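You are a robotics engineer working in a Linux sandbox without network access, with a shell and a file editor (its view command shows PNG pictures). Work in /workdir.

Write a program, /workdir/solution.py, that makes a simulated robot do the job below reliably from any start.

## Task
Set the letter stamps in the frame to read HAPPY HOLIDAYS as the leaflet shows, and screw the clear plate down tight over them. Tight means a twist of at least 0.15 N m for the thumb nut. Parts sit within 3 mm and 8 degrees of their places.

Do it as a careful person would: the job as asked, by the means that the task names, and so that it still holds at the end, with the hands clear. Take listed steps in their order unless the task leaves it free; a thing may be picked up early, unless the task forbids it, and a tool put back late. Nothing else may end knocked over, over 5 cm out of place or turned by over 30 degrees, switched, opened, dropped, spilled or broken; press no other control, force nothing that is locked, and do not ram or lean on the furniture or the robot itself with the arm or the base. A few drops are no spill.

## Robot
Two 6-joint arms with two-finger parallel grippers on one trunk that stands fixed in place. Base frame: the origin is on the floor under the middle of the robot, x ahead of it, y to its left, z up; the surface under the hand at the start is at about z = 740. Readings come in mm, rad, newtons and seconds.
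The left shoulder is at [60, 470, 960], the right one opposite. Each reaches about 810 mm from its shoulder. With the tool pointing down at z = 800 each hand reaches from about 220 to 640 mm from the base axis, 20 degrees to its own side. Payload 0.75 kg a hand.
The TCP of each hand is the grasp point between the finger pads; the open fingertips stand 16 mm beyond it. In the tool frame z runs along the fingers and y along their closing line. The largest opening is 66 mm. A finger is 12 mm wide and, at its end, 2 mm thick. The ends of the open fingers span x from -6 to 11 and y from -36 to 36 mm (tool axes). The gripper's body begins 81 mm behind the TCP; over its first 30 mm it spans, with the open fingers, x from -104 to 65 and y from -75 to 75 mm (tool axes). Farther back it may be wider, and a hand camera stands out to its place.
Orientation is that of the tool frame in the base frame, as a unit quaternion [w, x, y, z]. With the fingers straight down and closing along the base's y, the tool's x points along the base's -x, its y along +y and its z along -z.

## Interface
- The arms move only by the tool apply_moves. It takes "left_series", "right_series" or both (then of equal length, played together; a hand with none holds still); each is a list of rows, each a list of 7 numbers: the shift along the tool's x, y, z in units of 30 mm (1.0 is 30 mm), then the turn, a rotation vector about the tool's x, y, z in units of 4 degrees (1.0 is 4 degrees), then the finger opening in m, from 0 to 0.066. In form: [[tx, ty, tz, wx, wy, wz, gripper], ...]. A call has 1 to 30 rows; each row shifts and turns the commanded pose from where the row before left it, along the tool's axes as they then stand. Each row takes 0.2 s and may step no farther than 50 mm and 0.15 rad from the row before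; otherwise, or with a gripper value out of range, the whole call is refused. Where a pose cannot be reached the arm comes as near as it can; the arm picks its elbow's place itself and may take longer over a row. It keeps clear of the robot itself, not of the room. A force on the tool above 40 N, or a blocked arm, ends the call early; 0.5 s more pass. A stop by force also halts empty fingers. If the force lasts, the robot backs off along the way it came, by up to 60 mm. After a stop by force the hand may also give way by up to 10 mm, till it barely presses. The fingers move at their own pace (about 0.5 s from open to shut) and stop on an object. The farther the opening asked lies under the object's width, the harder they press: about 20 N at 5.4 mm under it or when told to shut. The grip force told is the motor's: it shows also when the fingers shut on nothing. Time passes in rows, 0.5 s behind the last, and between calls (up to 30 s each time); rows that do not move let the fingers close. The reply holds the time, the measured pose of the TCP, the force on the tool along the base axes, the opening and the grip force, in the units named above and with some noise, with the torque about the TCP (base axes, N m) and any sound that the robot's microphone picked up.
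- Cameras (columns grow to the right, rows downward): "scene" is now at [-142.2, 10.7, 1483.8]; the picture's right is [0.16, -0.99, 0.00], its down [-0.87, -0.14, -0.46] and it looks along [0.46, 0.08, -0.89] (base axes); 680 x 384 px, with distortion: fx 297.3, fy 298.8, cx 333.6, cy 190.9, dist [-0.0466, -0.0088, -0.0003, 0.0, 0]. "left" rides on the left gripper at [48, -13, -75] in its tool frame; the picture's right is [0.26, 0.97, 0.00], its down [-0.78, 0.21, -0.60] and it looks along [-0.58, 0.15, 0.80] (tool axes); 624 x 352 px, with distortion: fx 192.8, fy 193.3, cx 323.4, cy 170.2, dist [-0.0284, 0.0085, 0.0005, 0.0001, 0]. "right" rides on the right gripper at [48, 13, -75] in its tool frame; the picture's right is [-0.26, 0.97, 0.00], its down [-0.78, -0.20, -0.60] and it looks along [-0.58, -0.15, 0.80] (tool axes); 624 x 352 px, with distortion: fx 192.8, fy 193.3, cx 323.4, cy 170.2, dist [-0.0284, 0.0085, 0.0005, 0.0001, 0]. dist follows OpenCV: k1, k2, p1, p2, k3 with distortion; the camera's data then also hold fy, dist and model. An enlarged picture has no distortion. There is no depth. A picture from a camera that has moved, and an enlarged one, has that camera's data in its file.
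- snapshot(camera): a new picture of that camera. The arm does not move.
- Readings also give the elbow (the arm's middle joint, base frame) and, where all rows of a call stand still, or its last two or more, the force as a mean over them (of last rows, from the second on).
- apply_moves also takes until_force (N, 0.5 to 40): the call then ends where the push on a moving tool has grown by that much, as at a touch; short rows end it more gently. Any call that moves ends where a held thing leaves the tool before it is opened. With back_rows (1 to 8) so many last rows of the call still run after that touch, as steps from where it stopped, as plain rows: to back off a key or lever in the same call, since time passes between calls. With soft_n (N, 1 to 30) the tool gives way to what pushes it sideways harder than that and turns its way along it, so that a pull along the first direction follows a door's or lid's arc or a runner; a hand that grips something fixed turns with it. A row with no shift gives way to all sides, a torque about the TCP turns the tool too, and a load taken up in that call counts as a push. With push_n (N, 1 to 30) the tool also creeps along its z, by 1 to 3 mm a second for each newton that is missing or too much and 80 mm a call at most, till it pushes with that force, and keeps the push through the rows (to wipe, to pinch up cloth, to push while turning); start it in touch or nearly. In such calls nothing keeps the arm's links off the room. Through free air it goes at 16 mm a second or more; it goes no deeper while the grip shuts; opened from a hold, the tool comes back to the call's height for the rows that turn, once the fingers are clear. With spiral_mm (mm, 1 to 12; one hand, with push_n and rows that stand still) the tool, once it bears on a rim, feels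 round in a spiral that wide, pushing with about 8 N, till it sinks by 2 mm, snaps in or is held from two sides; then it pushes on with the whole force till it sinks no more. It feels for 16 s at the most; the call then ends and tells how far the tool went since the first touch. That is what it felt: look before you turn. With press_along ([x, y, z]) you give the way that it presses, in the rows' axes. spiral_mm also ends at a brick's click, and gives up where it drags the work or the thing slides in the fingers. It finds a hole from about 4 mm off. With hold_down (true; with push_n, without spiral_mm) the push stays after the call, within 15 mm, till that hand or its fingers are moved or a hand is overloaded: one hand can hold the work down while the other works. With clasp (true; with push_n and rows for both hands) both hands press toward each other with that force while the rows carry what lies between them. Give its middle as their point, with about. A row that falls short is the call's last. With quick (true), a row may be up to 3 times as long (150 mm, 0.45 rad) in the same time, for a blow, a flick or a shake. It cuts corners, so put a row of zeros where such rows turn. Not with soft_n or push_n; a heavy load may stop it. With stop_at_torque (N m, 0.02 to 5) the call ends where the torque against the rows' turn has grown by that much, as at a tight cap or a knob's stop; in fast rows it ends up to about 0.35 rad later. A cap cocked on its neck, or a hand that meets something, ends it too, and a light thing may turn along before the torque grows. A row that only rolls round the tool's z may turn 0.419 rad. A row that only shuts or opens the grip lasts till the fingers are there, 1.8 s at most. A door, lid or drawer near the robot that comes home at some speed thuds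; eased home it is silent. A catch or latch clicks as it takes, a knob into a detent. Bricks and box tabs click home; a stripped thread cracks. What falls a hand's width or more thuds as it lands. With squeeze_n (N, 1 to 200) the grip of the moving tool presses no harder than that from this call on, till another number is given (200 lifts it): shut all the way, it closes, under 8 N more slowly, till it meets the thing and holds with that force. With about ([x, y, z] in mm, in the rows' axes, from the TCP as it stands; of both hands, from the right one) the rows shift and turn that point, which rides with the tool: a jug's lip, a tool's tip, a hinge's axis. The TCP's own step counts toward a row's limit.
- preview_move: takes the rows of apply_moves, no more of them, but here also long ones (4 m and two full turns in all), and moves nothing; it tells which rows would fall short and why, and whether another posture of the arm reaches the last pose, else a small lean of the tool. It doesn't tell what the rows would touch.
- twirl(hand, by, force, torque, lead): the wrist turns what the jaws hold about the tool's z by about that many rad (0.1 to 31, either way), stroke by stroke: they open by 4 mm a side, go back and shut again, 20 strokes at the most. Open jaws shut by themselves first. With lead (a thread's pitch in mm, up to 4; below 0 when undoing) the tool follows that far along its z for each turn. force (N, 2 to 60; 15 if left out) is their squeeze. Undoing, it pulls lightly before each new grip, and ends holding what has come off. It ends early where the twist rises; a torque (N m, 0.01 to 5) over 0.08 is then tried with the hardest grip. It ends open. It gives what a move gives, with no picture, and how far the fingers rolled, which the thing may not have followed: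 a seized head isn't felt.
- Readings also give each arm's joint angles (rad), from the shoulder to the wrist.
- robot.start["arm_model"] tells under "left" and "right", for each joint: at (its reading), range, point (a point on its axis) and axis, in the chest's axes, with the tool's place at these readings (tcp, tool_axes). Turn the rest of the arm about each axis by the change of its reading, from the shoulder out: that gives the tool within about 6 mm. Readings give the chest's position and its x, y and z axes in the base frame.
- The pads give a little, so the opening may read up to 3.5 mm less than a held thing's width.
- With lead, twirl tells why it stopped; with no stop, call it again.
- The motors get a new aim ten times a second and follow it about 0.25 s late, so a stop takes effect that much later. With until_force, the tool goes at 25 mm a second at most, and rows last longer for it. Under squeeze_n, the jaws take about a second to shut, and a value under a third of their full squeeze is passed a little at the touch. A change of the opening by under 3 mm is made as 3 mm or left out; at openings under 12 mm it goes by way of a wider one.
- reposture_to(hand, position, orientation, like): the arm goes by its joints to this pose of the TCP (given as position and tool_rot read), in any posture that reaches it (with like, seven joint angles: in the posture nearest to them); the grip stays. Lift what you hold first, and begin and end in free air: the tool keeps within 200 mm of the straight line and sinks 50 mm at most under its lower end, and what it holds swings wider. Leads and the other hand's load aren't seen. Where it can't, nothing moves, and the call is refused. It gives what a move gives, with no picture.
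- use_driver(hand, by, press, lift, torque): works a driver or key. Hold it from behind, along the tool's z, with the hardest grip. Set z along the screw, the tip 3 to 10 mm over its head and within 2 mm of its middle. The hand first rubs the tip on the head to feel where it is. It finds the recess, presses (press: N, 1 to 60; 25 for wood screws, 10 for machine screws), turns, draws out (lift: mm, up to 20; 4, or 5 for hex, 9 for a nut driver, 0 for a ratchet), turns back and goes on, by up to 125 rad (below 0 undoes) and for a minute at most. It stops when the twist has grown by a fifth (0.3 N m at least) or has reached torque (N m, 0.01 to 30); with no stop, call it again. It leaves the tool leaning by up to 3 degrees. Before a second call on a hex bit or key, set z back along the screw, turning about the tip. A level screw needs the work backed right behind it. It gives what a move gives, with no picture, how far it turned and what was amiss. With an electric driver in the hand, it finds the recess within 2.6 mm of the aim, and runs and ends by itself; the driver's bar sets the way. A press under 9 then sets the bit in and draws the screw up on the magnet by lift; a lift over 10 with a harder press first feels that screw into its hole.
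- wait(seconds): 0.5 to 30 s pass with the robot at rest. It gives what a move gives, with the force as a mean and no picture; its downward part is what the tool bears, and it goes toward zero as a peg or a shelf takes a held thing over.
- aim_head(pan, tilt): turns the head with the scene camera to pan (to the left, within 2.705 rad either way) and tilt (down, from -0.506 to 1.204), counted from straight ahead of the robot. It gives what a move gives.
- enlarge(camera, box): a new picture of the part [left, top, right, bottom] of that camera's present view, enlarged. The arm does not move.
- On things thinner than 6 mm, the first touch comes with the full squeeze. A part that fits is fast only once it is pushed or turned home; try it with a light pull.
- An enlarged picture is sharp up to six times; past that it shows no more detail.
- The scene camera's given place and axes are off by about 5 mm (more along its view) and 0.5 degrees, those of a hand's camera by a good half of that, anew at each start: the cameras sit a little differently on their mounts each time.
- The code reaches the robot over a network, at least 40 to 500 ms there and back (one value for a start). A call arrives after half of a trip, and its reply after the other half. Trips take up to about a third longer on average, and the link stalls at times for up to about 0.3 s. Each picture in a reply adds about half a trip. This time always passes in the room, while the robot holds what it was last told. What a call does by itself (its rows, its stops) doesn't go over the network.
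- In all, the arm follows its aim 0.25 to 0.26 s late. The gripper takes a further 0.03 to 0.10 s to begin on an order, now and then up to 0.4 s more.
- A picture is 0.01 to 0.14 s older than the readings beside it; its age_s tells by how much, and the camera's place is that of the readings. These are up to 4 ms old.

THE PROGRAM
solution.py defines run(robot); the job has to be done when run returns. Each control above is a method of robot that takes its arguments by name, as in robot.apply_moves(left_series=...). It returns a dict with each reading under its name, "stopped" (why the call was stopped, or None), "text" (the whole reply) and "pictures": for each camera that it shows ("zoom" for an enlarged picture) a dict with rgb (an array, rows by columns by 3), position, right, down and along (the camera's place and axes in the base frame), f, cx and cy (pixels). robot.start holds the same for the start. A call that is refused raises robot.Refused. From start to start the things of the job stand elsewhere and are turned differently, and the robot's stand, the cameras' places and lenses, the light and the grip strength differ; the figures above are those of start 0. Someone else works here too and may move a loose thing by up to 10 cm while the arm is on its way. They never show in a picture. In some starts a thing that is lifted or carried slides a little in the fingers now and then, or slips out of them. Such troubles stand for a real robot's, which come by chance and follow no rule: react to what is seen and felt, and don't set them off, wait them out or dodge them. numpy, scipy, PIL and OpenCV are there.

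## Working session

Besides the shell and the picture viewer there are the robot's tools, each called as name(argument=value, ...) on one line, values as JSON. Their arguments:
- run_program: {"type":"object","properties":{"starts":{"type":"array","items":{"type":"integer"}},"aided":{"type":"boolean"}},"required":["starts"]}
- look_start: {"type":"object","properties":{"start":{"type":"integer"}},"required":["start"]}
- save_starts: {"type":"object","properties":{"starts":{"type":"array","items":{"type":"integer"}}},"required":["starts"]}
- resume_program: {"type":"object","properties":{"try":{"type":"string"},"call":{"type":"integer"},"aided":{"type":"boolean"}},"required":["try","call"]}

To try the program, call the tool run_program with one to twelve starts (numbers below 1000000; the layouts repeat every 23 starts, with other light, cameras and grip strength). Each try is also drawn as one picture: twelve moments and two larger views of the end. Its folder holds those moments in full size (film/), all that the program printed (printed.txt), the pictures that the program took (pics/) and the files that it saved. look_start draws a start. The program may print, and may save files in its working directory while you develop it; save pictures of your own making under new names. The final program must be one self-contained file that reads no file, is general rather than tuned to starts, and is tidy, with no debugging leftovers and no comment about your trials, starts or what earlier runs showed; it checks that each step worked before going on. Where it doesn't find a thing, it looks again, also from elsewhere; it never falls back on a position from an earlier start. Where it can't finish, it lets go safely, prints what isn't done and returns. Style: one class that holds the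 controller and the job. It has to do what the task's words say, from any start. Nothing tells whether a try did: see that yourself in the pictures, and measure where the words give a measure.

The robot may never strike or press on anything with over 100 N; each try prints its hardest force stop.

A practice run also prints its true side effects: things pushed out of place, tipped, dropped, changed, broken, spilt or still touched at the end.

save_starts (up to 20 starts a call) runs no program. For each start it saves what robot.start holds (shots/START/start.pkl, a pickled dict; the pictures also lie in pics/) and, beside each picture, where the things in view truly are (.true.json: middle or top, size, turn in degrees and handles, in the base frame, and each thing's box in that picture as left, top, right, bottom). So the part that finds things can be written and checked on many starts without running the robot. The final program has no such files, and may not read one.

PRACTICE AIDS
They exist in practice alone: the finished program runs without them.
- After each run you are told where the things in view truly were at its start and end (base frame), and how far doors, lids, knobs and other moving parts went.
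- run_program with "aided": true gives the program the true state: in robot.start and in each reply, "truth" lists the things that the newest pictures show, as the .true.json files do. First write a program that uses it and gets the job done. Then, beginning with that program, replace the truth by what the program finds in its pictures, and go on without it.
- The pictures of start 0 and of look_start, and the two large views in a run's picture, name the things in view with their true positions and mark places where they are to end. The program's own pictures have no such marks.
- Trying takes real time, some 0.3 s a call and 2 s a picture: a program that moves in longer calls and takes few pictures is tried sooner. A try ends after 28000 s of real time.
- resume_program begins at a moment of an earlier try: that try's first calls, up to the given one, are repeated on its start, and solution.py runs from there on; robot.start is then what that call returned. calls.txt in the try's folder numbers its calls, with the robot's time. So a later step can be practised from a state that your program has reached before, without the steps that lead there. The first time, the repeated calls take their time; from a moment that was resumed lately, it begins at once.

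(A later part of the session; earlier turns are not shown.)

```bash
cd /workdir && cat dev/src/20_models.py dev/src/30_vision.py
```

```text
    # ---------------------------------------------------------------- what the things look like
    # grain: finest detail worth matching; halo: margin it hides around itself; rests: how it can lie on a level top;
    # period: turn after which it looks the same; sides: turn and width of each way to close on it; width: the least of those.

    @staticmethod
    def stamp_model(letter):
        colour, ink, outline = LETTERS[letter]
        marks = [np.array([[*map(float, point.split(",")), 70] for point in part.split()]) / 10
                 for part in outline.split("|")]
        glyph = np.zeros((280, 280), np.uint8)
        cv2.fillPoly(glyph, [np.int32(mark[:, :2] * 20 + 140) for mark in marks], 1)
        glyph = cv2.resize(cv2.GaussianBlur(ink * glyph.astype(float), (0, 0), 5), (40, 40), interpolation=cv2.INTER_AREA)
        solids = [block(18, 18, -7, 7, bevel=0.5, cut=0.5),
                  solid(oblong(14, 14, -7), oblong(14, 14, -19), oblong(12, 12, -21)), block(11, 11, -23, -21)]
        quarters = turn("z", np.arange(4) * np.pi / 2)
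        rests = [shift(z=23), shift(z=7) @ turn("x", np.pi), *(shift(z=9) @ turn("y", np.pi / 2) @ quarters)]
        return shape(solids, marks, 1.3, name=f"stamp {letter}", grain=0.7, halo=1.0, colour=colour, glyph=glyph,
                     rests=rests, period=np.pi if letter in "IO" else 2 * np.pi, width=18.0,
                     sides=[(k * np.pi / 4, 24.7 if k % 2 else 18.0) for k in range(8)])

    @staticmethod
    def nut_model():
        wheel = solid(*[ring(radius, z, corners=12) for radius, z in ((12.7, -4.7), (13, -4.4), (13, 3.8), (12, 4.8))],
                      crease=0.8)
        flats = (np.arange(12) + 0.5) * np.pi / 6
        rests = [shift(z=9.2), shift(z=4.8) @ turn("x", np.pi), shift(z=12.6) @ turn("y", np.pi / 2) @ turn("z", flats[0])]
        return shape([wheel, solid(ring(8.5, -9.2), ring(8.5, -4.7))], [ring(3.3, 4.8, corners=12)], 1.4,
                     name="thumb nut", grain=0.7, halo=1.0, colour=(0.28, 0.88, 0.7), rests=rests, period=np.pi / 6,
                     sides=[(flat, 25.1) for flat in flats], width=25.1)

    @staticmethod
    def plate_model():
        marks = [oblong(226, 66, -13, cut=3.5)] + [ring(4.1, -13, x, corners=10) for x in STUDS]
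        return shape([block(89, 15.6, -13, 9, bevel=1.5, cut=1.5)], marks, 3.0, name="clear plate", grain=1.2, halo=1.0,
                     clear=[block(226, 66, -18, -13)], colour=(0.42, 0.38, 0.4), rests=[shift(z=18)], period=np.pi,
                     sides=[(0, 16.0), (np.pi, 16.0)], width=16.0)

    @staticmethod
    def frame_model():
        posts = [solid(ring(radius, low, x), ring(radius, high, x))
                 for x in STUDS for radius, low, high in ((8, 0, 14), (3, 14, 30.5))]
        pockets = [oblong(14.8, 14.8, 0, x, y) for _, x, y in POCKETS]
        return shape([block(230, 90, -12, 0, cut=3.5)] + posts, pockets, 3.0, name="frame", grain=1.2, halo=0.0,
                     rests=[shift(z=16.5)], period=2 * np.pi)

    @staticmethod
    def rack_model():
        holes = [oblong(15, 15, 0, x, y) for x in (-72, -24, 24, 72) for y in (-50, 0, 50)]
        return shape([block(196, 156, -16.5, 0), block(200.5, 162, -23, -16.5)], holes, 5.0, name="rack", grain=2.0, halo=0.0,
                     rests=[shift(z=25)], period=np.pi)

    @staticmethod
    def tray_model():
        rails = [block(10, 90, 0, 11.5, x, 33) for x in (-65, 65)]
        pegs = [block(5, 5, 0, 8, x, -55) for x in (0, 60)]
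        return shape([block(220, 160, -7, 0), block(31, 31, 0, 16, -57, -54)] + rails + pegs,
                     [oblong(15, 15, 16, -57, -54)], 5.0, name="tray", grain=2.0, halo=0.0, rests=[shift(z=8)],
                     period=2 * np.pi)

    @staticmethod
    def leaflet_model():
        lean = turn("x", 60 * DEG)
        strips = [solid(apply(lean, block(424, 20, -3, 0, y=y).points), crease=-1) for y in range(10, 300, 20)]
        panels = [apply(lean, oblong(100, 125, 0, x, 69)) for x in (-150, -50, 50, 150)]
        return shape([solid(apply(lean, block(424, 297, -3, 0, y=148.5).points))], panels, 6.0, name="leaflet", grain=2.5,
                     halo=0.0, bulk=strips, rests=[shift(z=2)], period=2 * np.pi)

    @staticmethod
    def finger_model(gap):
        """Both fingers in the tool frame, at this opening."""
        fingers = []
        for side in (-1, 1):
            tips = np.array([(-3.18, -0.12, 15.0), (6.47, 0.08, 15.55), (-3.18, 1.43, 15.0), (6.47, 1.63, 15.55)])
            slopes = np.array([(-0.373, 0.103, -1), (0.183, 0.103, -1), (-0.373, 0.439, -1), (0.193, 0.439, -1)])
            fingers.append(solid((np.vstack([tips, tips + 65 * slopes]) + [0, gap / 2, 0]) * [1, side, 1]))
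        return shape(fingers, [], 1.2, grain=0.7, halo=1.0)

    # ---------------------------------------------------------------- pictures

    @staticmethod
    def camera_pose(picture):
        pose = shift(*picture["position"])
        pose[:3, :3] = Rotation.from_matrix(np.array([picture[axis] for axis in ("right", "down", "along")]).T).as_matrix()
        return pose

    def zoom(self, camera, pose, points):
        """An enlarged picture that takes in these points, from a camera at this pose."""
        lens = self.robot.start["pictures"][camera]
        size = np.array(lens["rgb"].shape[1::-1])
        local = apply(inv(pose), points)
        rays = np.clip(local[:, :2] / np.maximum(local[:, 2:], 10), -1.8, 1.8)
        rays *= 1 + lens.get("dist", [0])[0] * (rays ** 2).sum(1, keepdims=True)
        pixels = np.clip(rays * lens["f"] + [lens["cx"], lens["cy"]], 0, size)
        half = size * np.clip((np.ptp(pixels, axis=0) / size).max(), 1 / 6, 1) / 2
        middle = np.clip((pixels.min(0) + pixels.max(0)) / 2, half, size - half)
        box = np.round(np.r_[middle - half, middle + half]).astype(int).tolist()
        return self.robot.enlarge(camera=camera, box=box)["pictures"]["zoom"]

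    def hand_view(self, arm, points, margin):
        """What a hand's camera sees of these points and so far around them."""
        spread = (points[:, None] + margin * np.vstack([np.eye(3), -np.eye(3)])).reshape(-1, 3)
        picture = self.zoom(arm.name, self.tool(arm) @ arm.mount, spread)
        arm.joints = self.inverse(arm, self.camera_pose(picture) @ inv(arm.told_mount))
        if arm.held:
            arm.held.pose = self.tool(arm) @ arm.grip
        view = self.view_of(picture, self.tool(arm) @ arm.mount)
        view.fingers = [Bag(model=self.finger_model(self.gap(arm)), pose=self.tool(arm))]
        return view

    def overview(self):
        """The whole table in sharp tiles from the head camera, joined into one picture that looks straight down."""
        for arm in self.arms:
            self.park(arm)
        eye = self.head_error @ self.head
        pose = shift(*eye[:3, 3]) @ turn("z", -np.pi / 2) @ turn("x", np.pi)
        picture = {"f": 1.3 * (eye[2, 3] - TABLE), "cx": 1.3 * (720 - eye[1, 3]), "cy": 1.3 * (900 - eye[0, 3])}
        for x, y in [(x, y) for x in (700, 330) for y in (-540, 540, -180, 180)]:
            tile = self.zoom("scene", eye, oblong(370 if x > 500 else 390, 380, TABLE, x + (15 if x > 500 else 20), y))
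            if "rgb" not in picture:
                picture["rgb"] = np.full((930, 1870, 3), np.median(tile["rgb"], (0, 1)), np.uint8)
            lenses = [np.array([[p["f"], 0, p["cx"]], [0, p["f"], p["cy"]], [0, 0, 1]]) for p in (picture, tile)]
            warp = lenses[0] @ (inv(pose) @ self.head_error @ self.camera_pose(tile))[:3, :3] @ inv(lenses[1])
            cv2.warpPerspective(np.ascontiguousarray(tile["rgb"]), warp, (1870, 930), picture["rgb"], cv2.INTER_LINEAR,
                                cv2.BORDER_TRANSPARENT)
        return self.view_of(picture, pose)

    def view_of(self, picture, pose):
        """A picture without distortion, with its camera's pose and the channels that edges are sought in."""
        red, green, blue = cv2.split(np.log(cv2.GaussianBlur(picture["rgb"].astype(np.float32), (0, 0), 0.7) + 25))
        channels = cv2.merge([(red + green + blue) / 3, 1.6 * (red - green), 0.8 * (red + green) - 1.6 * blue])
        tones = self.tones(picture["rgb"][::6, ::6]).reshape(-1, 3)
        pale = tones[(norm(tones[:, :2], axis=1) < 0.25) & (tones[:, 2] > 4.3)]
        white = np.median(pale, 0) if len(pale) > 50 else np.array([0, 0, 5.0])
        return Bag(rgb=picture["rgb"], channels=channels, white=white, pose=pose, fingers=[], f=picture["f"],
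                   centre=np.array([picture["cx"], picture["cy"]]), size=np.array(picture["rgb"].shape[1::-1]))

    @staticmethod
    def tones(rgb):
        red, green, blue = np.moveaxis(np.log(rgb + np.float32(8)), -1, 0)
        return np.stack([red - green, (red + green) / 2 - blue, np.maximum(np.maximum(red, green), blue)], -1)

    def likeness(self, view, rgb, colour):
        """How well pixels agree with a colour, from 0 to 1, allowing for shade and glare."""
        tones, hue = self.tones(rgb) - view.white, np.array(colour[:2])
        depth = tones[..., :2] @ hue / (hue @ hue)
        aside = tones[..., :2] @ [hue[1], -hue[0]] / norm(hue) / (0.06 + 0.13 * norm(hue))
        faded = np.maximum(abs(depth - 1) - 0.3, 0) / 0.25
        shaded = np.maximum(abs(tones[..., 2] - np.log(colour[2])) - 0.55, 0) / 0.4
        return np.exp(-aside ** 2 - faded ** 2 - shaded ** 2)

    @staticmethod
    def project(view, points):
        local = apply(inv(view.pose), points)
        return view.f * local[:, :2] / np.maximum(local[:, 2:], 1.0) + view.centre

    @staticmethod
    def cast(view, pixel, height):
        """Where the ray through a pixel meets a level plane."""
        ray = view.pose[:3, :3] @ np.r_[(pixel - view.centre) / view.f, 1.0]
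        return view.pose[:3, 3] + ray * (height - view.pose[2, 3]) / min(ray[2], -1e-3)

    @staticmethod
    def sample(image, pixels):
        pixels = pixels.astype(np.float32)
        return cv2.remap(image, pixels[..., 0], pixels[..., 1], cv2.INTER_LINEAR, borderMode=cv2.BORDER_REPLICATE)

    @staticmethod
    def screened(points, eye, body, margin):
        """Which points a convex body, grown by the margin, hides from the eye."""
        start = points @ body.planes[:, :3].T + body.planes[:, 3] - margin
        slope = (eye - points) @ body.planes[:, :3].T
        crossing = -start / np.where(abs(slope) < 1e-9, 1e-9, slope)
        enter = np.where(slope < 0, crossing, 0.0).max(1)
        return np.maximum(enter, 0.0) < np.where(slope >= 0, crossing, 1.0).min(1)

    def in_sight(self, view, model, pose, points, others):
        """Which points of a thing lie in the picture, hidden neither by itself nor by the other things."""
        eye = view.pose[:3, 3]
        world = apply(pose, points)
        pixels = self.project(view, world)
        seen = ((pixels > 4) & (pixels < view.size - 5)).all(1)
        for body in model.solids:
            seen &= ~self.screened(points, apply(inv(pose), eye)[0], body, -0.1)
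        for other in others:
            back = inv(other.pose)
            for body in other.model.solids:
                seen &= ~self.screened(apply(back, world), apply(back, eye)[0], body, other.model.halo)
        return seen

    def outline(self, view, model, pose, others):
        """The visible edge samples of a thing: their places on it, their pixels and their normals in the picture."""
        rays = apply(inv(pose), view.pose[:3, 3]) - model.points
        left, right = (rays * model.left).sum(1) > 0, (rays * model.right).sum(1) > 0
        shown = np.flatnonzero((left ^ right) | (left & model.sharp))
        shown = shown[self.in_sight(view, model, pose, model.points[shown], others)]
        points = model.points[shown]
        pixels = self.project(view, apply(pose, points))
        along = self.project(view, apply(pose, points + 0.1 * model.tangents[shown])) - pixels
        return points, pixels, along[:, ::-1] * [1, -1] / (norm(along, axis=1, keepdims=True) + 1e-9)

    def edge_offsets(self, view, pixels, normals, reach):
        """How far along each normal the picture has an edge, and whether it has one within reach."""
        steps = np.arange(-reach - 1.5, reach + 1.6, 0.5)
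        lines = pixels[:, None] + normals[:, None] * steps[:, None]
        side = (normals[:, ::-1] * [1, -1])[:, None]
        profile = sum(self.sample(view.channels, lines + k * side) for k in (-1.5, 0, 1.5)) / 3
        slope, steps = norm(profile[:, 4:] - profile[:, :-4], axis=2), steps[2:-2]
        before, here, after = slope[:, :-2], slope[:, 1:-1], slope[:, 2:]
        merit = np.sqrt(here) * (1 - 0.6 * (steps[1:-1] / reach) ** 2) * ((here >= before) & (here > after))
        best = np.arange(len(pixels)), merit.argmax(1)
        fraction = (before[best] - after[best]) / np.minimum(before[best] - 2 * here[best] + after[best], -1e-9)
        return steps[1:-1][best[1]] + 0.25 * np.clip(fraction, -2, 2), (merit[best] > 0) & (here[best] > 0.035)

    def fit(self, view, model, pose, others, slack):
        """Refine a pose on the edges. Slack is how far it may stray, as shifts and turns in the base axes.

        Returns the pose and the share of its visible edges that the picture bears out.
        """
        prior, support = pose, 0.0
        for reach_mm in np.array([2.5, 1.8, 1.2, 0.8, 0.5, 0.4]) * model.grain:
            points, pixels, normals = self.outline(view, model, pose, others)
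            if len(points) < 12:
                return pose, 0.0
            world = apply(pose, points)
            scale = view.f / apply(inv(view.pose), world)[:, 2]
            reach = max(2.0, reach_mm * np.median(scale))
            misses, found = self.edge_offsets(view, pixels, normals, reach)
            slant = (normals * (pixels - view.centre)).sum(1) / view.f
            push = (np.c_[normals, -slant] * scale[:, None]) @ view.pose[:3, :3].T
            rows, misses = np.c_[push, np.cross(world - pose[:3, 3], push)][found], misses[found]
            strayed = np.r_[pose[:3, 3] - prior[:3, 3], to_vector(pose @ inv(prior))[3:]]
            step = np.zeros(6)
            for width in (0.6, 0.4, 0.3, 0.3):
                weights = 1 / (1 + ((misses - rows @ step) / (width * reach)) ** 2) ** 2 / (0.5 * reach) ** 2
                step = np.linalg.solve(rows.T * weights @ rows + np.diag(slack ** -2),
                                       rows.T * weights @ misses - strayed / slack ** 2)
            pose = shift(*pose[:3, 3]) @ from_vector(step) @ shift(*-pose[:3, 3]) @ pose
            support = np.exp(-((misses - rows @ step) / (0.5 * reach)) ** 2).sum() / len(points)
        return pose, support

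    def search(self, view, model, guesses, radius, others, coarse=1):
        """Slide guessed poses across the picture by up to the radius. Returns (merit, guess, shift), best first."""
        depth = apply(inv(view.pose), guesses[0][:3, 3])[0, 2]
        if depth < 20:
            return []
        grain = model.grain * coarse
        zoom, slide = depth / view.f / grain, int(radius / grain) + 1
        outlines = [[part[::coarse] for part in self.outline(view, model, guess, others)[1:]] for guess in guesses]
        pixels = np.vstack([pixels for pixels, _ in outlines]) * zoom
        if len(pixels) == 0:
            return []
        corner = np.floor(pixels.min(0)) - slide - 2
        size = (np.ceil(pixels.max(0)) - corner + slide + 3).astype(int)
        smooth = cv2.blur(view.channels, (int(0.5 / zoom) * 2 + 1,) * 2) if zoom < 0.5 else view.channels
        patch = cv2.warpAffine(smooth, np.c_[np.eye(2) * zoom, -corner], tuple(size), borderMode=cv2.BORDER_REPLICATE)
        across, down = cv2.Sobel(patch, -1, 1, 0) / 4, cv2.Sobel(patch, -1, 0, 1) / 4
        power = (across ** 2 + down ** 2).sum(2) + 1e-9
        strength = power / (power + 0.1 ** 2)
        maps = []
        for angle in np.arange(8) * np.pi / 8:
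            share = ((across * np.float32(np.cos(angle)) + down * np.float32(np.sin(angle))) ** 2).sum(2) / power
            response = strength * share ** 4
            maps.append((response + cv2.dilate(response, np.ones((3, 3)))) / 2)
        results = []
        for guess, (pixels, normals) in zip(guesses, outlines):
            if len(pixels) < 12:
                continue
            bins = np.round(np.arctan2(normals[:, 1], normals[:, 0]) * 8 / np.pi).astype(int) % 8
            merit = np.zeros((2 * slide + 1,) * 2, np.float32)
            for (u, v), k in zip(np.round(pixels * zoom - corner).astype(int), bins):
                merit += maps[k][v - slide:v + slide + 1, u - slide:u + slide + 1]
            v, u = np.unravel_index(merit.argmax(), merit.shape)
            moved = view.pose[:3, :2] @ (np.array([u, v]) - slide) * grain
            results.append((merit.max() / (len(pixels) + 8), guess, moved))
        return sorted(results, key=lambda result: -result[0])

    def read_letter(self, view, model, pose, others):
        """How well the top face matches the letter in each quarter turn, and how much that counts. None if hidden."""
        steps = (np.arange(40) - 19.5) * 0.35
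        face = np.stack([*np.meshgrid(steps, steps), np.full((40, 40), 7.0)], -1).reshape(-1, 3)
        eye = apply(inv(pose), view.pose[:3, 3])[0] - [0, 0, 7]
        seen = self.in_sight(view, model, pose, face, others)
        if eye[2] < 0.2 * norm(eye) or seen.mean() < 0.6:
            return None
        shade = self.sample(view.channels, self.project(view, apply(pose, face[seen]))[None])[0, :, 0]
        matches = [np.corrcoef(shade, np.rot90(model.glyph, -k).ravel()[seen])[0, 1] for k in range(4)]
        return np.nan_to_num(matches), min(view.f * eye[2] / (eye @ eye), 5.0) ** 2

    def match(self, view, model, guesses, radius, others, slack, coarse=1):
        """The best sighting near these guesses: its pose, a score from 0 to 1 and what its letter tells."""
        best = Bag(score=0.0)
        for _, guess, moved in self.search(view, model, guesses, radius, others, coarse)[:3]:
            if coarse > 1:
                near = shift(*moved) @ guess @ turn("z", np.linspace(-2, 2, 5) * DEG)
                _, guess, moved = (self.search(view, model, near, 8, others) or [(0, guess, moved)])[0]
            ray = guess[:3, 3] + moved - view.pose[:3, 3]
            pose = shift(*moved - ray * (moved * ray @ slack[:3] ** -2) / (ray * ray @ slack[:3] ** -2)) @ guess
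            pose, score = self.fit(view, model, pose, others, slack)
            votes = np.zeros(4)
            if model.colour and score > 0:
                skin = model.solids[0].skin
                skin = skin[self.in_sight(view, model, pose, skin, others)]
                rgb = self.sample(view.rgb, self.project(view, apply(pose, skin))[None]) if len(skin) else None
                score *= 0.0 if rgb is None else min(1.0, 0.2 + 1.6 * self.likeness(view, rgb, model.colour).mean())
            if model.glyph is not None and score > 0:
                matches, weight = self.read_letter(view, model, pose, others) or (np.full(4, 0.6), 0.0)
                score *= min(1.0, 0.4 + 0.75 * matches.max())
                votes = (matches - matches.max()) * weight
            if score > best.score:
                best = Bag(score=score, pose=pose, votes=votes)
        return best
```

```bash
cd /workdir && cat dev/src/40_survey.py dev/src/50_plan.py
```

```text
    # ---------------------------------------------------------------- finding the things

    def around(self, view, point, radius, but=None):
        """The known things that may hide something at this point from the view, and the hand that took it."""
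        eye, found = view.pose[:3, 3], []
        for thing in self.things:
            if thing is not but and thing.pose is not None:
                share = np.clip((thing.pose[:3, 3] - point) @ (eye - point) / norm(eye - point) ** 2, 0, 1)
                if norm(point + share * (eye - point) - thing.pose[:3, 3]) < radius + thing.model.radius:
                    found.append(thing)
        return found + view.fingers

    def floor(self, point, sunk=False):
        """The height that a thing rests at here; a sunk one hangs by its head in a hole of the rack or the frame."""
        for fixture in (self.frame, self.rack, self.tray):
            if fixture.pose is not None:
                local = apply(inv(fixture.pose), [point[0], point[1], fixture.pose[2, 3]])[0]
                if (abs(local[:2]) < fixture.model.solids[0].points[:, :2].max(0)).all():
                    return fixture.pose[2, 3] - (16 if sunk and fixture is not self.tray else 0)
        return TABLE

    def find_fixture(self, view, thing):
        """Look for the frame, the rack, the tray or the leaflet all over the overview. True if found."""
        middle, radius, headings = (480, 0), 420, np.arange(0, thing.model.period, 3 * DEG)
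        if thing is self.leaflet:
            middle, radius, headings = (700, 0), 250, np.arange(-130, -50, 2) * DEG
        guesses = shift(*middle, TABLE) @ turn("z", headings) @ thing.model.rests[0]
        sighting = self.match(view, thing.model, guesses, radius, [], FLAT, coarse=2)
        if sighting.score > 0.35:
            self.adopt(thing, sighting)
        return sighting.score > 0.35

    def colour_spots(self, view, model):
        """Pixels where a patch of the thing's colour stands out, the clearest first."""
        size = view.f / (view.pose[2, 3] - TABLE) * 2.5
        small = cv2.resize(view.rgb, None, fx=1 / size, fy=1 / size, interpolation=cv2.INTER_AREA)
        alike = self.likeness(view, small, model.colour).astype(np.float32)
        spots = cv2.GaussianBlur(alike, (0, 0), 2.5)
        if model.radius < 50:
            spots -= 0.7 * cv2.GaussianBlur(alike, (0, 0), 8)
        rows, columns = np.nonzero((spots >= cv2.dilate(spots, np.ones((7, 7)))) & (spots > 0.1))
        return (np.c_[columns, rows][np.argsort(-spots[rows, columns])] + 0.5) * size - 0.5

    def find_part(self, view, thing):
        """Look for a stamp, a nut or the plate all over a view from above, upright first. True if found."""
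        model, best = thing.model, Bag(score=0.0)
        spots = []
        for pixel in self.colour_spots(view, model):
            point = self.cast(view, pixel, TABLE + 20)
            if point[0] < STAND_FRONT or abs(point[1]) > TABLE_SIDE:
                continue
            others = self.around(view, point, model.radius, thing)
            ray = np.array([self.cast(view, pixel, self.floor(point) + 5)])
            if not any(self.screened(apply(inv(other.pose), ray), apply(inv(other.pose), view.pose[:3, 3])[0],
                                     other.model.solids[0], 0).any() for other in others):
                spots.append((pixel, point, others))
        headings = np.arange(0, model.period, min(10 * DEG, 5 / model.radius))
        for rests in (model.rests[:1], model.rests[1:]):
            for pixel, point, others in spots[:8]:
                for rest in rests:
                    sunk = model.glyph is not None and rest is model.rests[0]
                    floor = self.floor(point, sunk) + (12 if thing is self.plate and self.floor(point) > TABLE else 0)
                    x, y, _ = self.cast(view, pixel, floor + rest[2, 3])
                    turns = headings if rest[2, 2] else np.arange(0, 2 * np.pi, 10 * DEG)
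                    sighting = self.match(view, model, shift(x, y, floor) @ turn("z", turns) @ rest,
                                          6 + model.radius / 3, others, LEVEL)
                    if sighting.score > best.score:
                        best = sighting
                if best.score > 0.65:
                    break
            if best.score > 0.55:
                break
        if best.score < 0.33:
            return False
        thing.votes = np.zeros(4)
        self.adopt(thing, best)
        return True

    def adopt(self, thing, sighting):
        """Take over a sighting, turned to the quarter in which the letter has read best so far."""
        thing.votes = thing.votes + sighting.votes
        quarter = int(np.argmax(thing.votes + [0.03, 0, 0, 0]))
        thing.pose, thing.votes = sighting.pose @ turn("z", quarter * np.pi / 2), np.roll(thing.votes, -quarter)
        if thing is self.frame:
            for part in self.parts:
                if part.seat is not None:
                    part.pose = thing.pose @ part.seat

    def survey(self):
        """Check with the head camera that all things are where they were, and find those that are not."""
        view = self.overview()
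        for thing in self.things:
            resting = thing.pose is not None and thing.seat is None and not self.holder(thing)
            if resting and not self.confirm(view, thing):
                thing.pose = None
        for thing in self.fixtures:
            if thing.pose is None:
                self.find_fixture(view, thing)
        for thing in sorted(self.parts, key=lambda part: part.model.name in ("stamp I", "stamp Y", "thumb nut")):
            if thing.pose is None:
                self.find_part(view, thing)

    def confirm(self, view, thing):
        others = self.around(view, thing.pose[:3, 3], thing.model.radius + 8, thing)
        sighting = self.match(view, thing.model, thing.pose[None], 8, others, FLAT)
        return sighting.score > 0.35 and apart(sighting.pose, thing.pose)[0] < 7

    def level(self, thing):
        """The pose of a fixture, set flat on the table."""
        return shift(*thing.pose[:2, 3], TABLE) @ turn("z", heading(thing.pose)) @ thing.model.rests[0]

    def inspect(self, view, thing, radius):
        """Measure a resting part in a hand's view. False if it is not near where it was thought to be."""
        model, middle = thing.model, shift(*thing.pose[:3, 3])
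        others = self.around(view, middle[:3, 3], model.radius + radius, thing)
        spins = turn("z", np.arange(-4, 5) * min(5 * DEG, 3 / model.radius))
        sighting = self.match(view, model, middle @ spins @ inv(middle) @ thing.pose, radius, others, RESTING)
        if sighting.score < 0.55 and model.radius < 50:
            ways = turn("z", np.arange(8) * np.pi / 4)
            tilts = np.vstack([np.eye(4)[None], ways @ turn("x", 15 * DEG) @ inv(ways)])
            spins = turn("z", np.arange(0, model.period, 10 * DEG))
            guesses = (middle @ tilts[:, None] @ spins @ inv(middle) @ thing.pose).reshape(-1, 4, 4)
            sighting = max(sighting, self.match(view, model, guesses, radius, others, FREE), key=lambda s: s.score)
        if sighting.score > 0.4:
            self.adopt(thing, sighting)
        return sighting.score > 0.4

    def inspect_frame(self, view, near, radius):
        """Measure the frame in a hand's view of a point along it. False if it is not there."""
        others = self.around(view, self.frame.pose[:3, 3], 130, self.frame)
        spins = turn("z", np.linspace(-1, 1, 2 * int(radius / 4) + 1) * radius / 2 * DEG)
        guesses = self.level(self.frame) @ shift(near) @ spins @ shift(-near)
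        sighting = self.match(view, self.frame.model, guesses, radius, others, FLAT)
        if sighting.score > 0.4:
            self.adopt(self.frame, sighting)
        return sighting.score > 0.4

    def inspect_grip(self, view, arm):
        """Measure in a hand's view how the held part sits in its fingers. False if it is not to be seen."""
        thing, pads = arm.held, shift(1.6, 0, 12)
        for swings, radius in (([0], 3), (np.arange(-45, 46, 5 if thing.model.radius < 50 else 1.5), 8)):
            guesses = self.tool(arm) @ pads @ turn("y", np.array(swings) * DEG) @ inv(pads) @ arm.grip
            sighting = self.match(view, thing.model, guesses, radius, view.fingers, FREE)
            if sighting.score > 0.55:
                break
        if sighting.score > 0.35:
            self.adopt(thing, sighting)
            arm.grip = inv(self.tool(arm)) @ thing.pose
        return sighting.score > 0.35

    # ---------------------------------------------------------------- calibration

    def calibrate_mount(self, arm):
        """Find where a hand's camera truly sits, from its picture of the fingers. True if they were seen."""
        tool = self.tool(arm)
        view = self.hand_view(arm, apply(tool, oblong(20, 80, 5)), 12)
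        fingers = view.fingers[0]
        slack = np.array([5, 5, 5, 0.002, 0.002, 0.002])
        depths = shift(*np.outer(view.pose[:3, 2], [-5, -2.5, 0, 2.5, 5]))
        sighting = self.match(view, fingers.model, depths @ fingers.pose, 8, [], slack)
        if sighting.score > 0.3:
            arm.mount = inv(sighting.pose) @ view.pose
        return sighting.score > 0.3

    def viewpoints(self, arm, point, count):
        """Well spread tool poses from which a hand's camera has a point on the table in view."""
        yaw, lean, aside, distance = np.reshape(np.meshgrid(
            np.arange(-180, 180, 20) * DEG, np.array([-20, 0, 20, 35]) * DEG, np.array([15, 30]) * DEG, [210, 300]), (4, -1))
        poses = (shift(*point) @ turn("z", yaw) @ turn("y", np.pi - lean)
                 @ shift(distance * np.sin(aside) - 48, 0, 75 - distance * np.cos(aside)))
        joints = self.solve(arm, poses)
        room = self.headroom(self.ground().wide, poses, self.hand_points(66))
        usable = self.within(joints, -0.15) & (room > 50) & (poses[:, 2, 3] > TABLE + 110)
        poses, joints, lean = poses[usable], joints[usable] * [3, 2, 1, 1, 1, 1], lean[usable]
        chosen = list(np.argsort(abs(joints[:, 5]) + abs(lean))[:1])
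        while len(chosen) < min(count, len(poses)):
            chosen.append(norm(joints[:, None] - joints[chosen], axis=2).min(1).argmax())
        return poses[sorted(chosen, key=lambda i: joints[i, 5])]

    def calibrate_arms(self):
        """Find each joint's offset, and where the fixtures truly stand, from many looks at them."""
        fixtures, looks = [self.frame, self.rack, self.tray], []
        for i, arm in enumerate(self.arms):
            for k, thing in enumerate(fixtures):
                if thing.pose is None or (k > 0 and thing.pose[1, 3] * arm.side < 0):
                    continue
                for pose in self.viewpoints(arm, thing.pose[:3, 3], 2 if k else 5):
                    self.travel(arm, pose)
                    view = self.hand_view(arm, apply(thing.pose, thing.model.corners), 25)
                    guesses = self.level(thing) @ turn("z", np.arange(-8, 9, 2) * DEG)
                    sighting = self.match(view, thing.model, guesses, 45, view.fingers, FREE * 3)
                    if sighting.score > 0.4:
                        pose, _ = self.fit(view, thing.model, sighting.pose, view.fingers, FREE * 3)
                        looks.append((i, k, arm.joints, inv(self.tool(arm)) @ pose))
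            self.check(sum(look[0] == i for look in looks) > 3, f"the {arm.name} hand's camera does not see the frame")
        guesses = np.array([np.eye(4) if thing.pose is None else self.level(thing) for thing in fixtures])

        def unpack(x):
            skews = [shift(z=15) @ from_vector(np.r_[0, 0, 0, v * 0.005]) @ shift(z=-15) for v in x[12:18].reshape(2, 3)]
            places = shift(12 * x[24:27], 12 * x[27:30], x[30:33] * [0.3, 1, 1]) @ guesses @ turn("z", x[33:] * DEG)
            return x[:12].reshape(2, 6) * JOINT_ERROR, shift(*x[18:24].reshape(2, 3).T * 2.5), skews, places

        def misses(x):
            offsets, tips, skews, places = unpack(x)
            errors = [to_vector(inv(places[k]) @ self.forward(self.arms[i], joints + offsets[i]) @ tips[i] @ skews[i] @ seen)
                      / np.repeat([0.8, 0.003], 3) / (2 if k else 1) for i, k, joints, seen in looks]
            return np.r_[np.ravel(errors), x]

        offsets, tips, skews, places = unpack(least_squares(misses, np.zeros(36), loss="soft_l1").x)
        for arm, offset, tip, skew in zip(self.arms, offsets, tips, skews):
            arm.offsets, arm.tip, arm.mount = offset, tip, skew @ arm.mount
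        self.calibrate_head([(fixtures[k], places[k]) for k in {look[1] for look in looks}])

    def calibrate_head(self, places):
        """Correct the head camera's pose so that it sees things where the hands have found them, and set them there."""
        seen = np.vstack([apply(inv(self.head) @ thing.pose, oblong(200, 100, 0)) for thing, _ in places])
        found = np.vstack([apply(inv(self.head) @ place, oblong(200, 100, 0)) for _, place in places])
        slack = np.array([6, 6, 9, 0.01, 0.01, 0.01])

        def misses(x):
            moved = apply(inv(from_vector(x * slack)), found)
            return np.r_[(moved[:, :2] / moved[:, 2:] * seen[:, 2:] - seen[:, :2]).ravel() / 1.5, x]

        self.head_error = self.head @ from_vector(least_squares(misses, np.zeros(6)).x * slack) @ inv(self.head)
        for thing, place in places:
            thing.pose = place

    def prepare(self):
        """Calibrate the cameras and the arms, and find all things."""
        self.robot.aim_head(pan=0.0, tilt=0.9)
        self.head = self.camera_pose(self.robot.snapshot(camera="scene")["pictures"]["scene"])
        for arm in self.arms:
            self.anchor(arm)
            self.calibrate_mount(arm)
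        view = self.overview()
        for thing in self.fixtures:
            self.find_fixture(view, thing)
        self.check(self.frame.pose is not None, "the frame is not to be seen")
        self.calibrate_arms()
        self.leaflet.pose = None
        self.survey()

    # ---------------------------------------------------------------- planning

    @staticmethod
    def pinch(lean, depth):
        """The tool on a point, leaning about its closing line, with the fingertips so far beyond the point."""
        return turn("y", np.pi - lean) @ shift(-1.6, 0, depth - 15)

    def grasps(self, model):
        """The tool poses on a part that take it by its sides, how wide it is there, and what each costs."""
        sides, leans, depths = np.reshape(np.meshgrid(
            np.arange(len(model.sides)), np.arange(-180, 180, 10) * DEG, [3.5, 0.5, -2.5]), (3, -1))
        ways, widths = np.array(model.sides)[sides.astype(int)].T
        return turn("z", ways) @ self.pinch(leans, depths), widths, (3.5 - depths) ** 2 / 9 + widths - model.width

    def strain(self, arm, poses, ground, width, steepest=STEEPEST):
        """What it costs to open the hand around this width at each pose: infinite out of reach, or where it would touch."""
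        lean = np.arccos(np.clip(-poses[..., 2, 2], -1, 1))
        usable = (lean < steepest) & (abs(poses[..., 2, 1]) < 0.4)
        usable[usable] = self.within(self.solve(arm, poses[usable]))
        poses, points = poses[usable], self.finger_points(np.broadcast_to(width, usable.shape)[usable] + 10)
        joints = self.solve(arm, poses)
        margins = np.minimum(joints - JOINT_LOW, JOINT_HIGH - joints) / [0.3, 0.1, 0.4, 0.4, 0.35, 0.2]
        fingers, beside = (self.headroom(heights, poses, points) for heights in (ground.tight, ground.wide))
        body = self.headroom(ground.wide, poses, self.body_points())
        cost = ((lean[usable] / 0.6) ** 2 + 3 * (np.maximum(1 - margins, 0) ** 2).sum(-1) + np.maximum(3 - fingers, 0)
                + np.clip(-beside / 6, 0, 1) + np.maximum(15 - body, 0) / 4)
        costs = np.full(usable.shape, np.inf)
        costs[usable] = np.where((fingers > -0.5) & (body > 0), cost, np.inf)
        return costs

    @staticmethod
    def distances(taken):
        """For each cell of the map, how far off the nearest taken cell is."""
        return cv2.distanceTransform(np.uint8(~taken), cv2.DIST_L2, 5) * MAP_CELL

    def stops(self, thing, rests, places, keep_clear=(), room=15):
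        """Poses for a part on the free patches of table nearest to some places, with room around it."""
        taken = self.ground(thing).heights > TABLE
        taken[tuple(self.cells(np.reshape(keep_clear, (-1, 3))).T)] = True
        spots = np.reshape(np.meshgrid(np.arange(240, 560, 10), np.arange(-480, 490, 10)), (2, -1)).T
        spots = spots[self.distances(taken)[tuple(self.cells(spots).T)] > thing.model.radius + room]
        spots = np.unique(spots[norm(spots[:, None] - places, axis=2).argsort(0)[:1].ravel()], axis=0)
        poses = [shift(*spot, TABLE) @ turn("z", angle) @ rest for spot in spots for rest in rests
                 for angle in np.arange(0, thing.model.period if abs(rest[2, 2]) > 0.5 else 2 * np.pi, 15 * DEG)]
        return np.reshape(poses, (-1, 4, 4))

    def holder(self, thing):
        return next((arm for arm in self.arms if arm.held is thing), None)

    def plan(self, thing, goals, steepest):
        """The next step on the cheapest way of a part to one of its goals, by way of the table where need be.

        For a resting part that is an arm and a grasp, for a held part a pose to put it at. None if there is no way.
        At a goal the part is held by its narrow sides, and the hand leans less than the steepest angle.
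        """
        model, ground, holder = thing.model, self.ground(thing), self.holder(thing)
        grasps, widths, prices = self.grasps(model)
        for rests, enough in (([], REGRASP_COST + 1), (model.rests[:1], np.inf), (model.rests, np.inf)):
            poses = np.vstack([goals, self.stops(thing, rests, STOP_PLACES)])
            final = np.arange(len(poses)) < len(goals)
            limits = np.where(final[:, None], steepest * (widths == model.width), STEEPEST)
            costs = np.array([self.strain(arm, poses[:, None] @ grasps, ground, widths, limits) for arm in self.arms])
            values = np.where(final, 0, np.inf)
            for _ in range(4):
                onward = (costs + values[:, None]).min(1) + prices
                values = np.minimum(values, (costs + onward[:, None]).min((0, 2)) + REGRASP_COST)
            if holder:
                limits = np.where(final, steepest * (self.gap(holder) < model.width + 2), STEEPEST + 0.1)
                totals = values + self.strain(holder, poses @ inv(holder.grip), ground, self.gap(holder), limits)
                step = Bag(arm=holder, pose=poses[totals.argmin()], final=final[totals.argmin()])
            else:
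                totals = onward + [self.strain(arm, thing.pose @ grasps, ground, widths)
                                   + np.minimum(2 * apart(self.tool(arm), thing.pose @ grasps)[1] + arm.parked, 1)
                                   for arm in self.arms]
                i, k = np.unravel_index(totals.argmin(), totals.shape)
                step = Bag(arm=self.arms[i], pose=thing.pose @ grasps[k], width=widths[k])
            if totals.min() < enough:
                return step
        return None

    @staticmethod
    def off_work_place(poses):
        """How far each pose of the frame is from those that it is best worked on in."""
        across = abs(wrap(heading(poses) - np.pi / 2, np.pi))
        return norm(np.maximum(abs(poses[..., :2, 3] - WORK_PLACE) - [8, 12], 0), axis=-1) + 150 * np.maximum(across - 0.1, 0)

    @staticmethod
    def trails():
        """How the frame follows a post that is drawn along: each post, and its poses after each step in each direction."""
        posts, bearings = np.reshape(np.meshgrid(STUDS, np.arange(24) * np.pi / 12), (2, -1))
        step, axle = 15.0, 70.0
        half_turn = turn("z", step / 2 * np.sign(posts) * np.sin(bearings) / (abs(posts) + axle))
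        trails = [half_turn @ shift(step * np.cos(bearings), step * np.sin(bearings) * axle / (abs(posts) + axle)) @ half_turn]
        for _ in range(13):
            trails.append(trails[-1] @ trails[0])
        return posts, np.stack(trails, 1)

    def plan_haul(self):
        """A way for the frame to its work place, as stages of a post to draw and the poses that the frame passes."""
        posts, trails = self.trails()
        rim = np.vstack([np.linspace(a, b, 12) for a, b in zip(oblong(230, 90, 0), np.roll(oblong(230, 90, 0), 1, 0))])
        loose = [part for part in self.parts if part.seat is None]
        maps = [self.distances(self.heights(things) > TABLE) for things in (self.fixtures[1:], loose)]
        least = min(15.0, maps[0][tuple(self.cells(apply(self.frame.pose, rim)).T)].min() - 2)
        shoulders = np.array([arm.shoulder[:2, 3] for arm in self.arms])[:, None, None, None]
        beam, finished = [Bag(pose=self.level(self.frame), cost=0.0, stages=[])], []
        for _ in range(5):
            starts = np.array([way.pose for way in beam])
            poses = np.concatenate([np.broadcast_to(starts[:, None, None], (len(beam), len(posts), 1, 4, 4)),
                                    starts[:, None, None] @ trails], 2)
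            cells = self.cells(apply(poses, rim))
            fixed, parts = (distance[cells[..., 0], cells[..., 1]].min(-1) for distance in maps)
            hands = (poses @ shift(posts[:, None]))[..., :2, 3]
            reached = (norm(hands - shoulders, axis=-1) < 625) & (hands[..., 0] > STAND_FRONT + 55)
            usable = np.logical_and.accumulate((fixed > least) & reached, -1).any(0)
            usable[..., 1:] &= abs(heading(trails)) < 50 * DEG
            tolls = 15 + np.maximum(25 - fixed, 0) + np.maximum(20 - parts, 0)
            costs = np.array([way.cost for way in beam])[:, None, None] + 100 + np.cumsum(tolls, -1)
            off = self.off_work_place(poses)
            merits = np.where(usable, costs + 6 * off, np.inf)
            merits[..., 0] = np.inf
            order = np.argsort(merits, None)[:np.isfinite(merits).sum()]
            places = np.c_[poses[..., :2, 3].reshape(-1, 2) / 20, heading(poses).ravel() / 0.15].round()
            order = order[np.sort(np.unique(places[order], axis=0, return_index=True)[1])][:70]
            beam = [Bag(pose=poses[i, j, k], cost=costs[i, j, k], off=off[i, j, k],
                        stages=beam[i].stages + [(posts[j], poses[i, j, :k + 1])])
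                    for i, j, k in zip(*np.unravel_index(order, merits.shape))]
            finished += beam
            if not beam:
                break
        return min(finished, key=lambda way: way.cost + 40 * way.off).stages if finished else []
```

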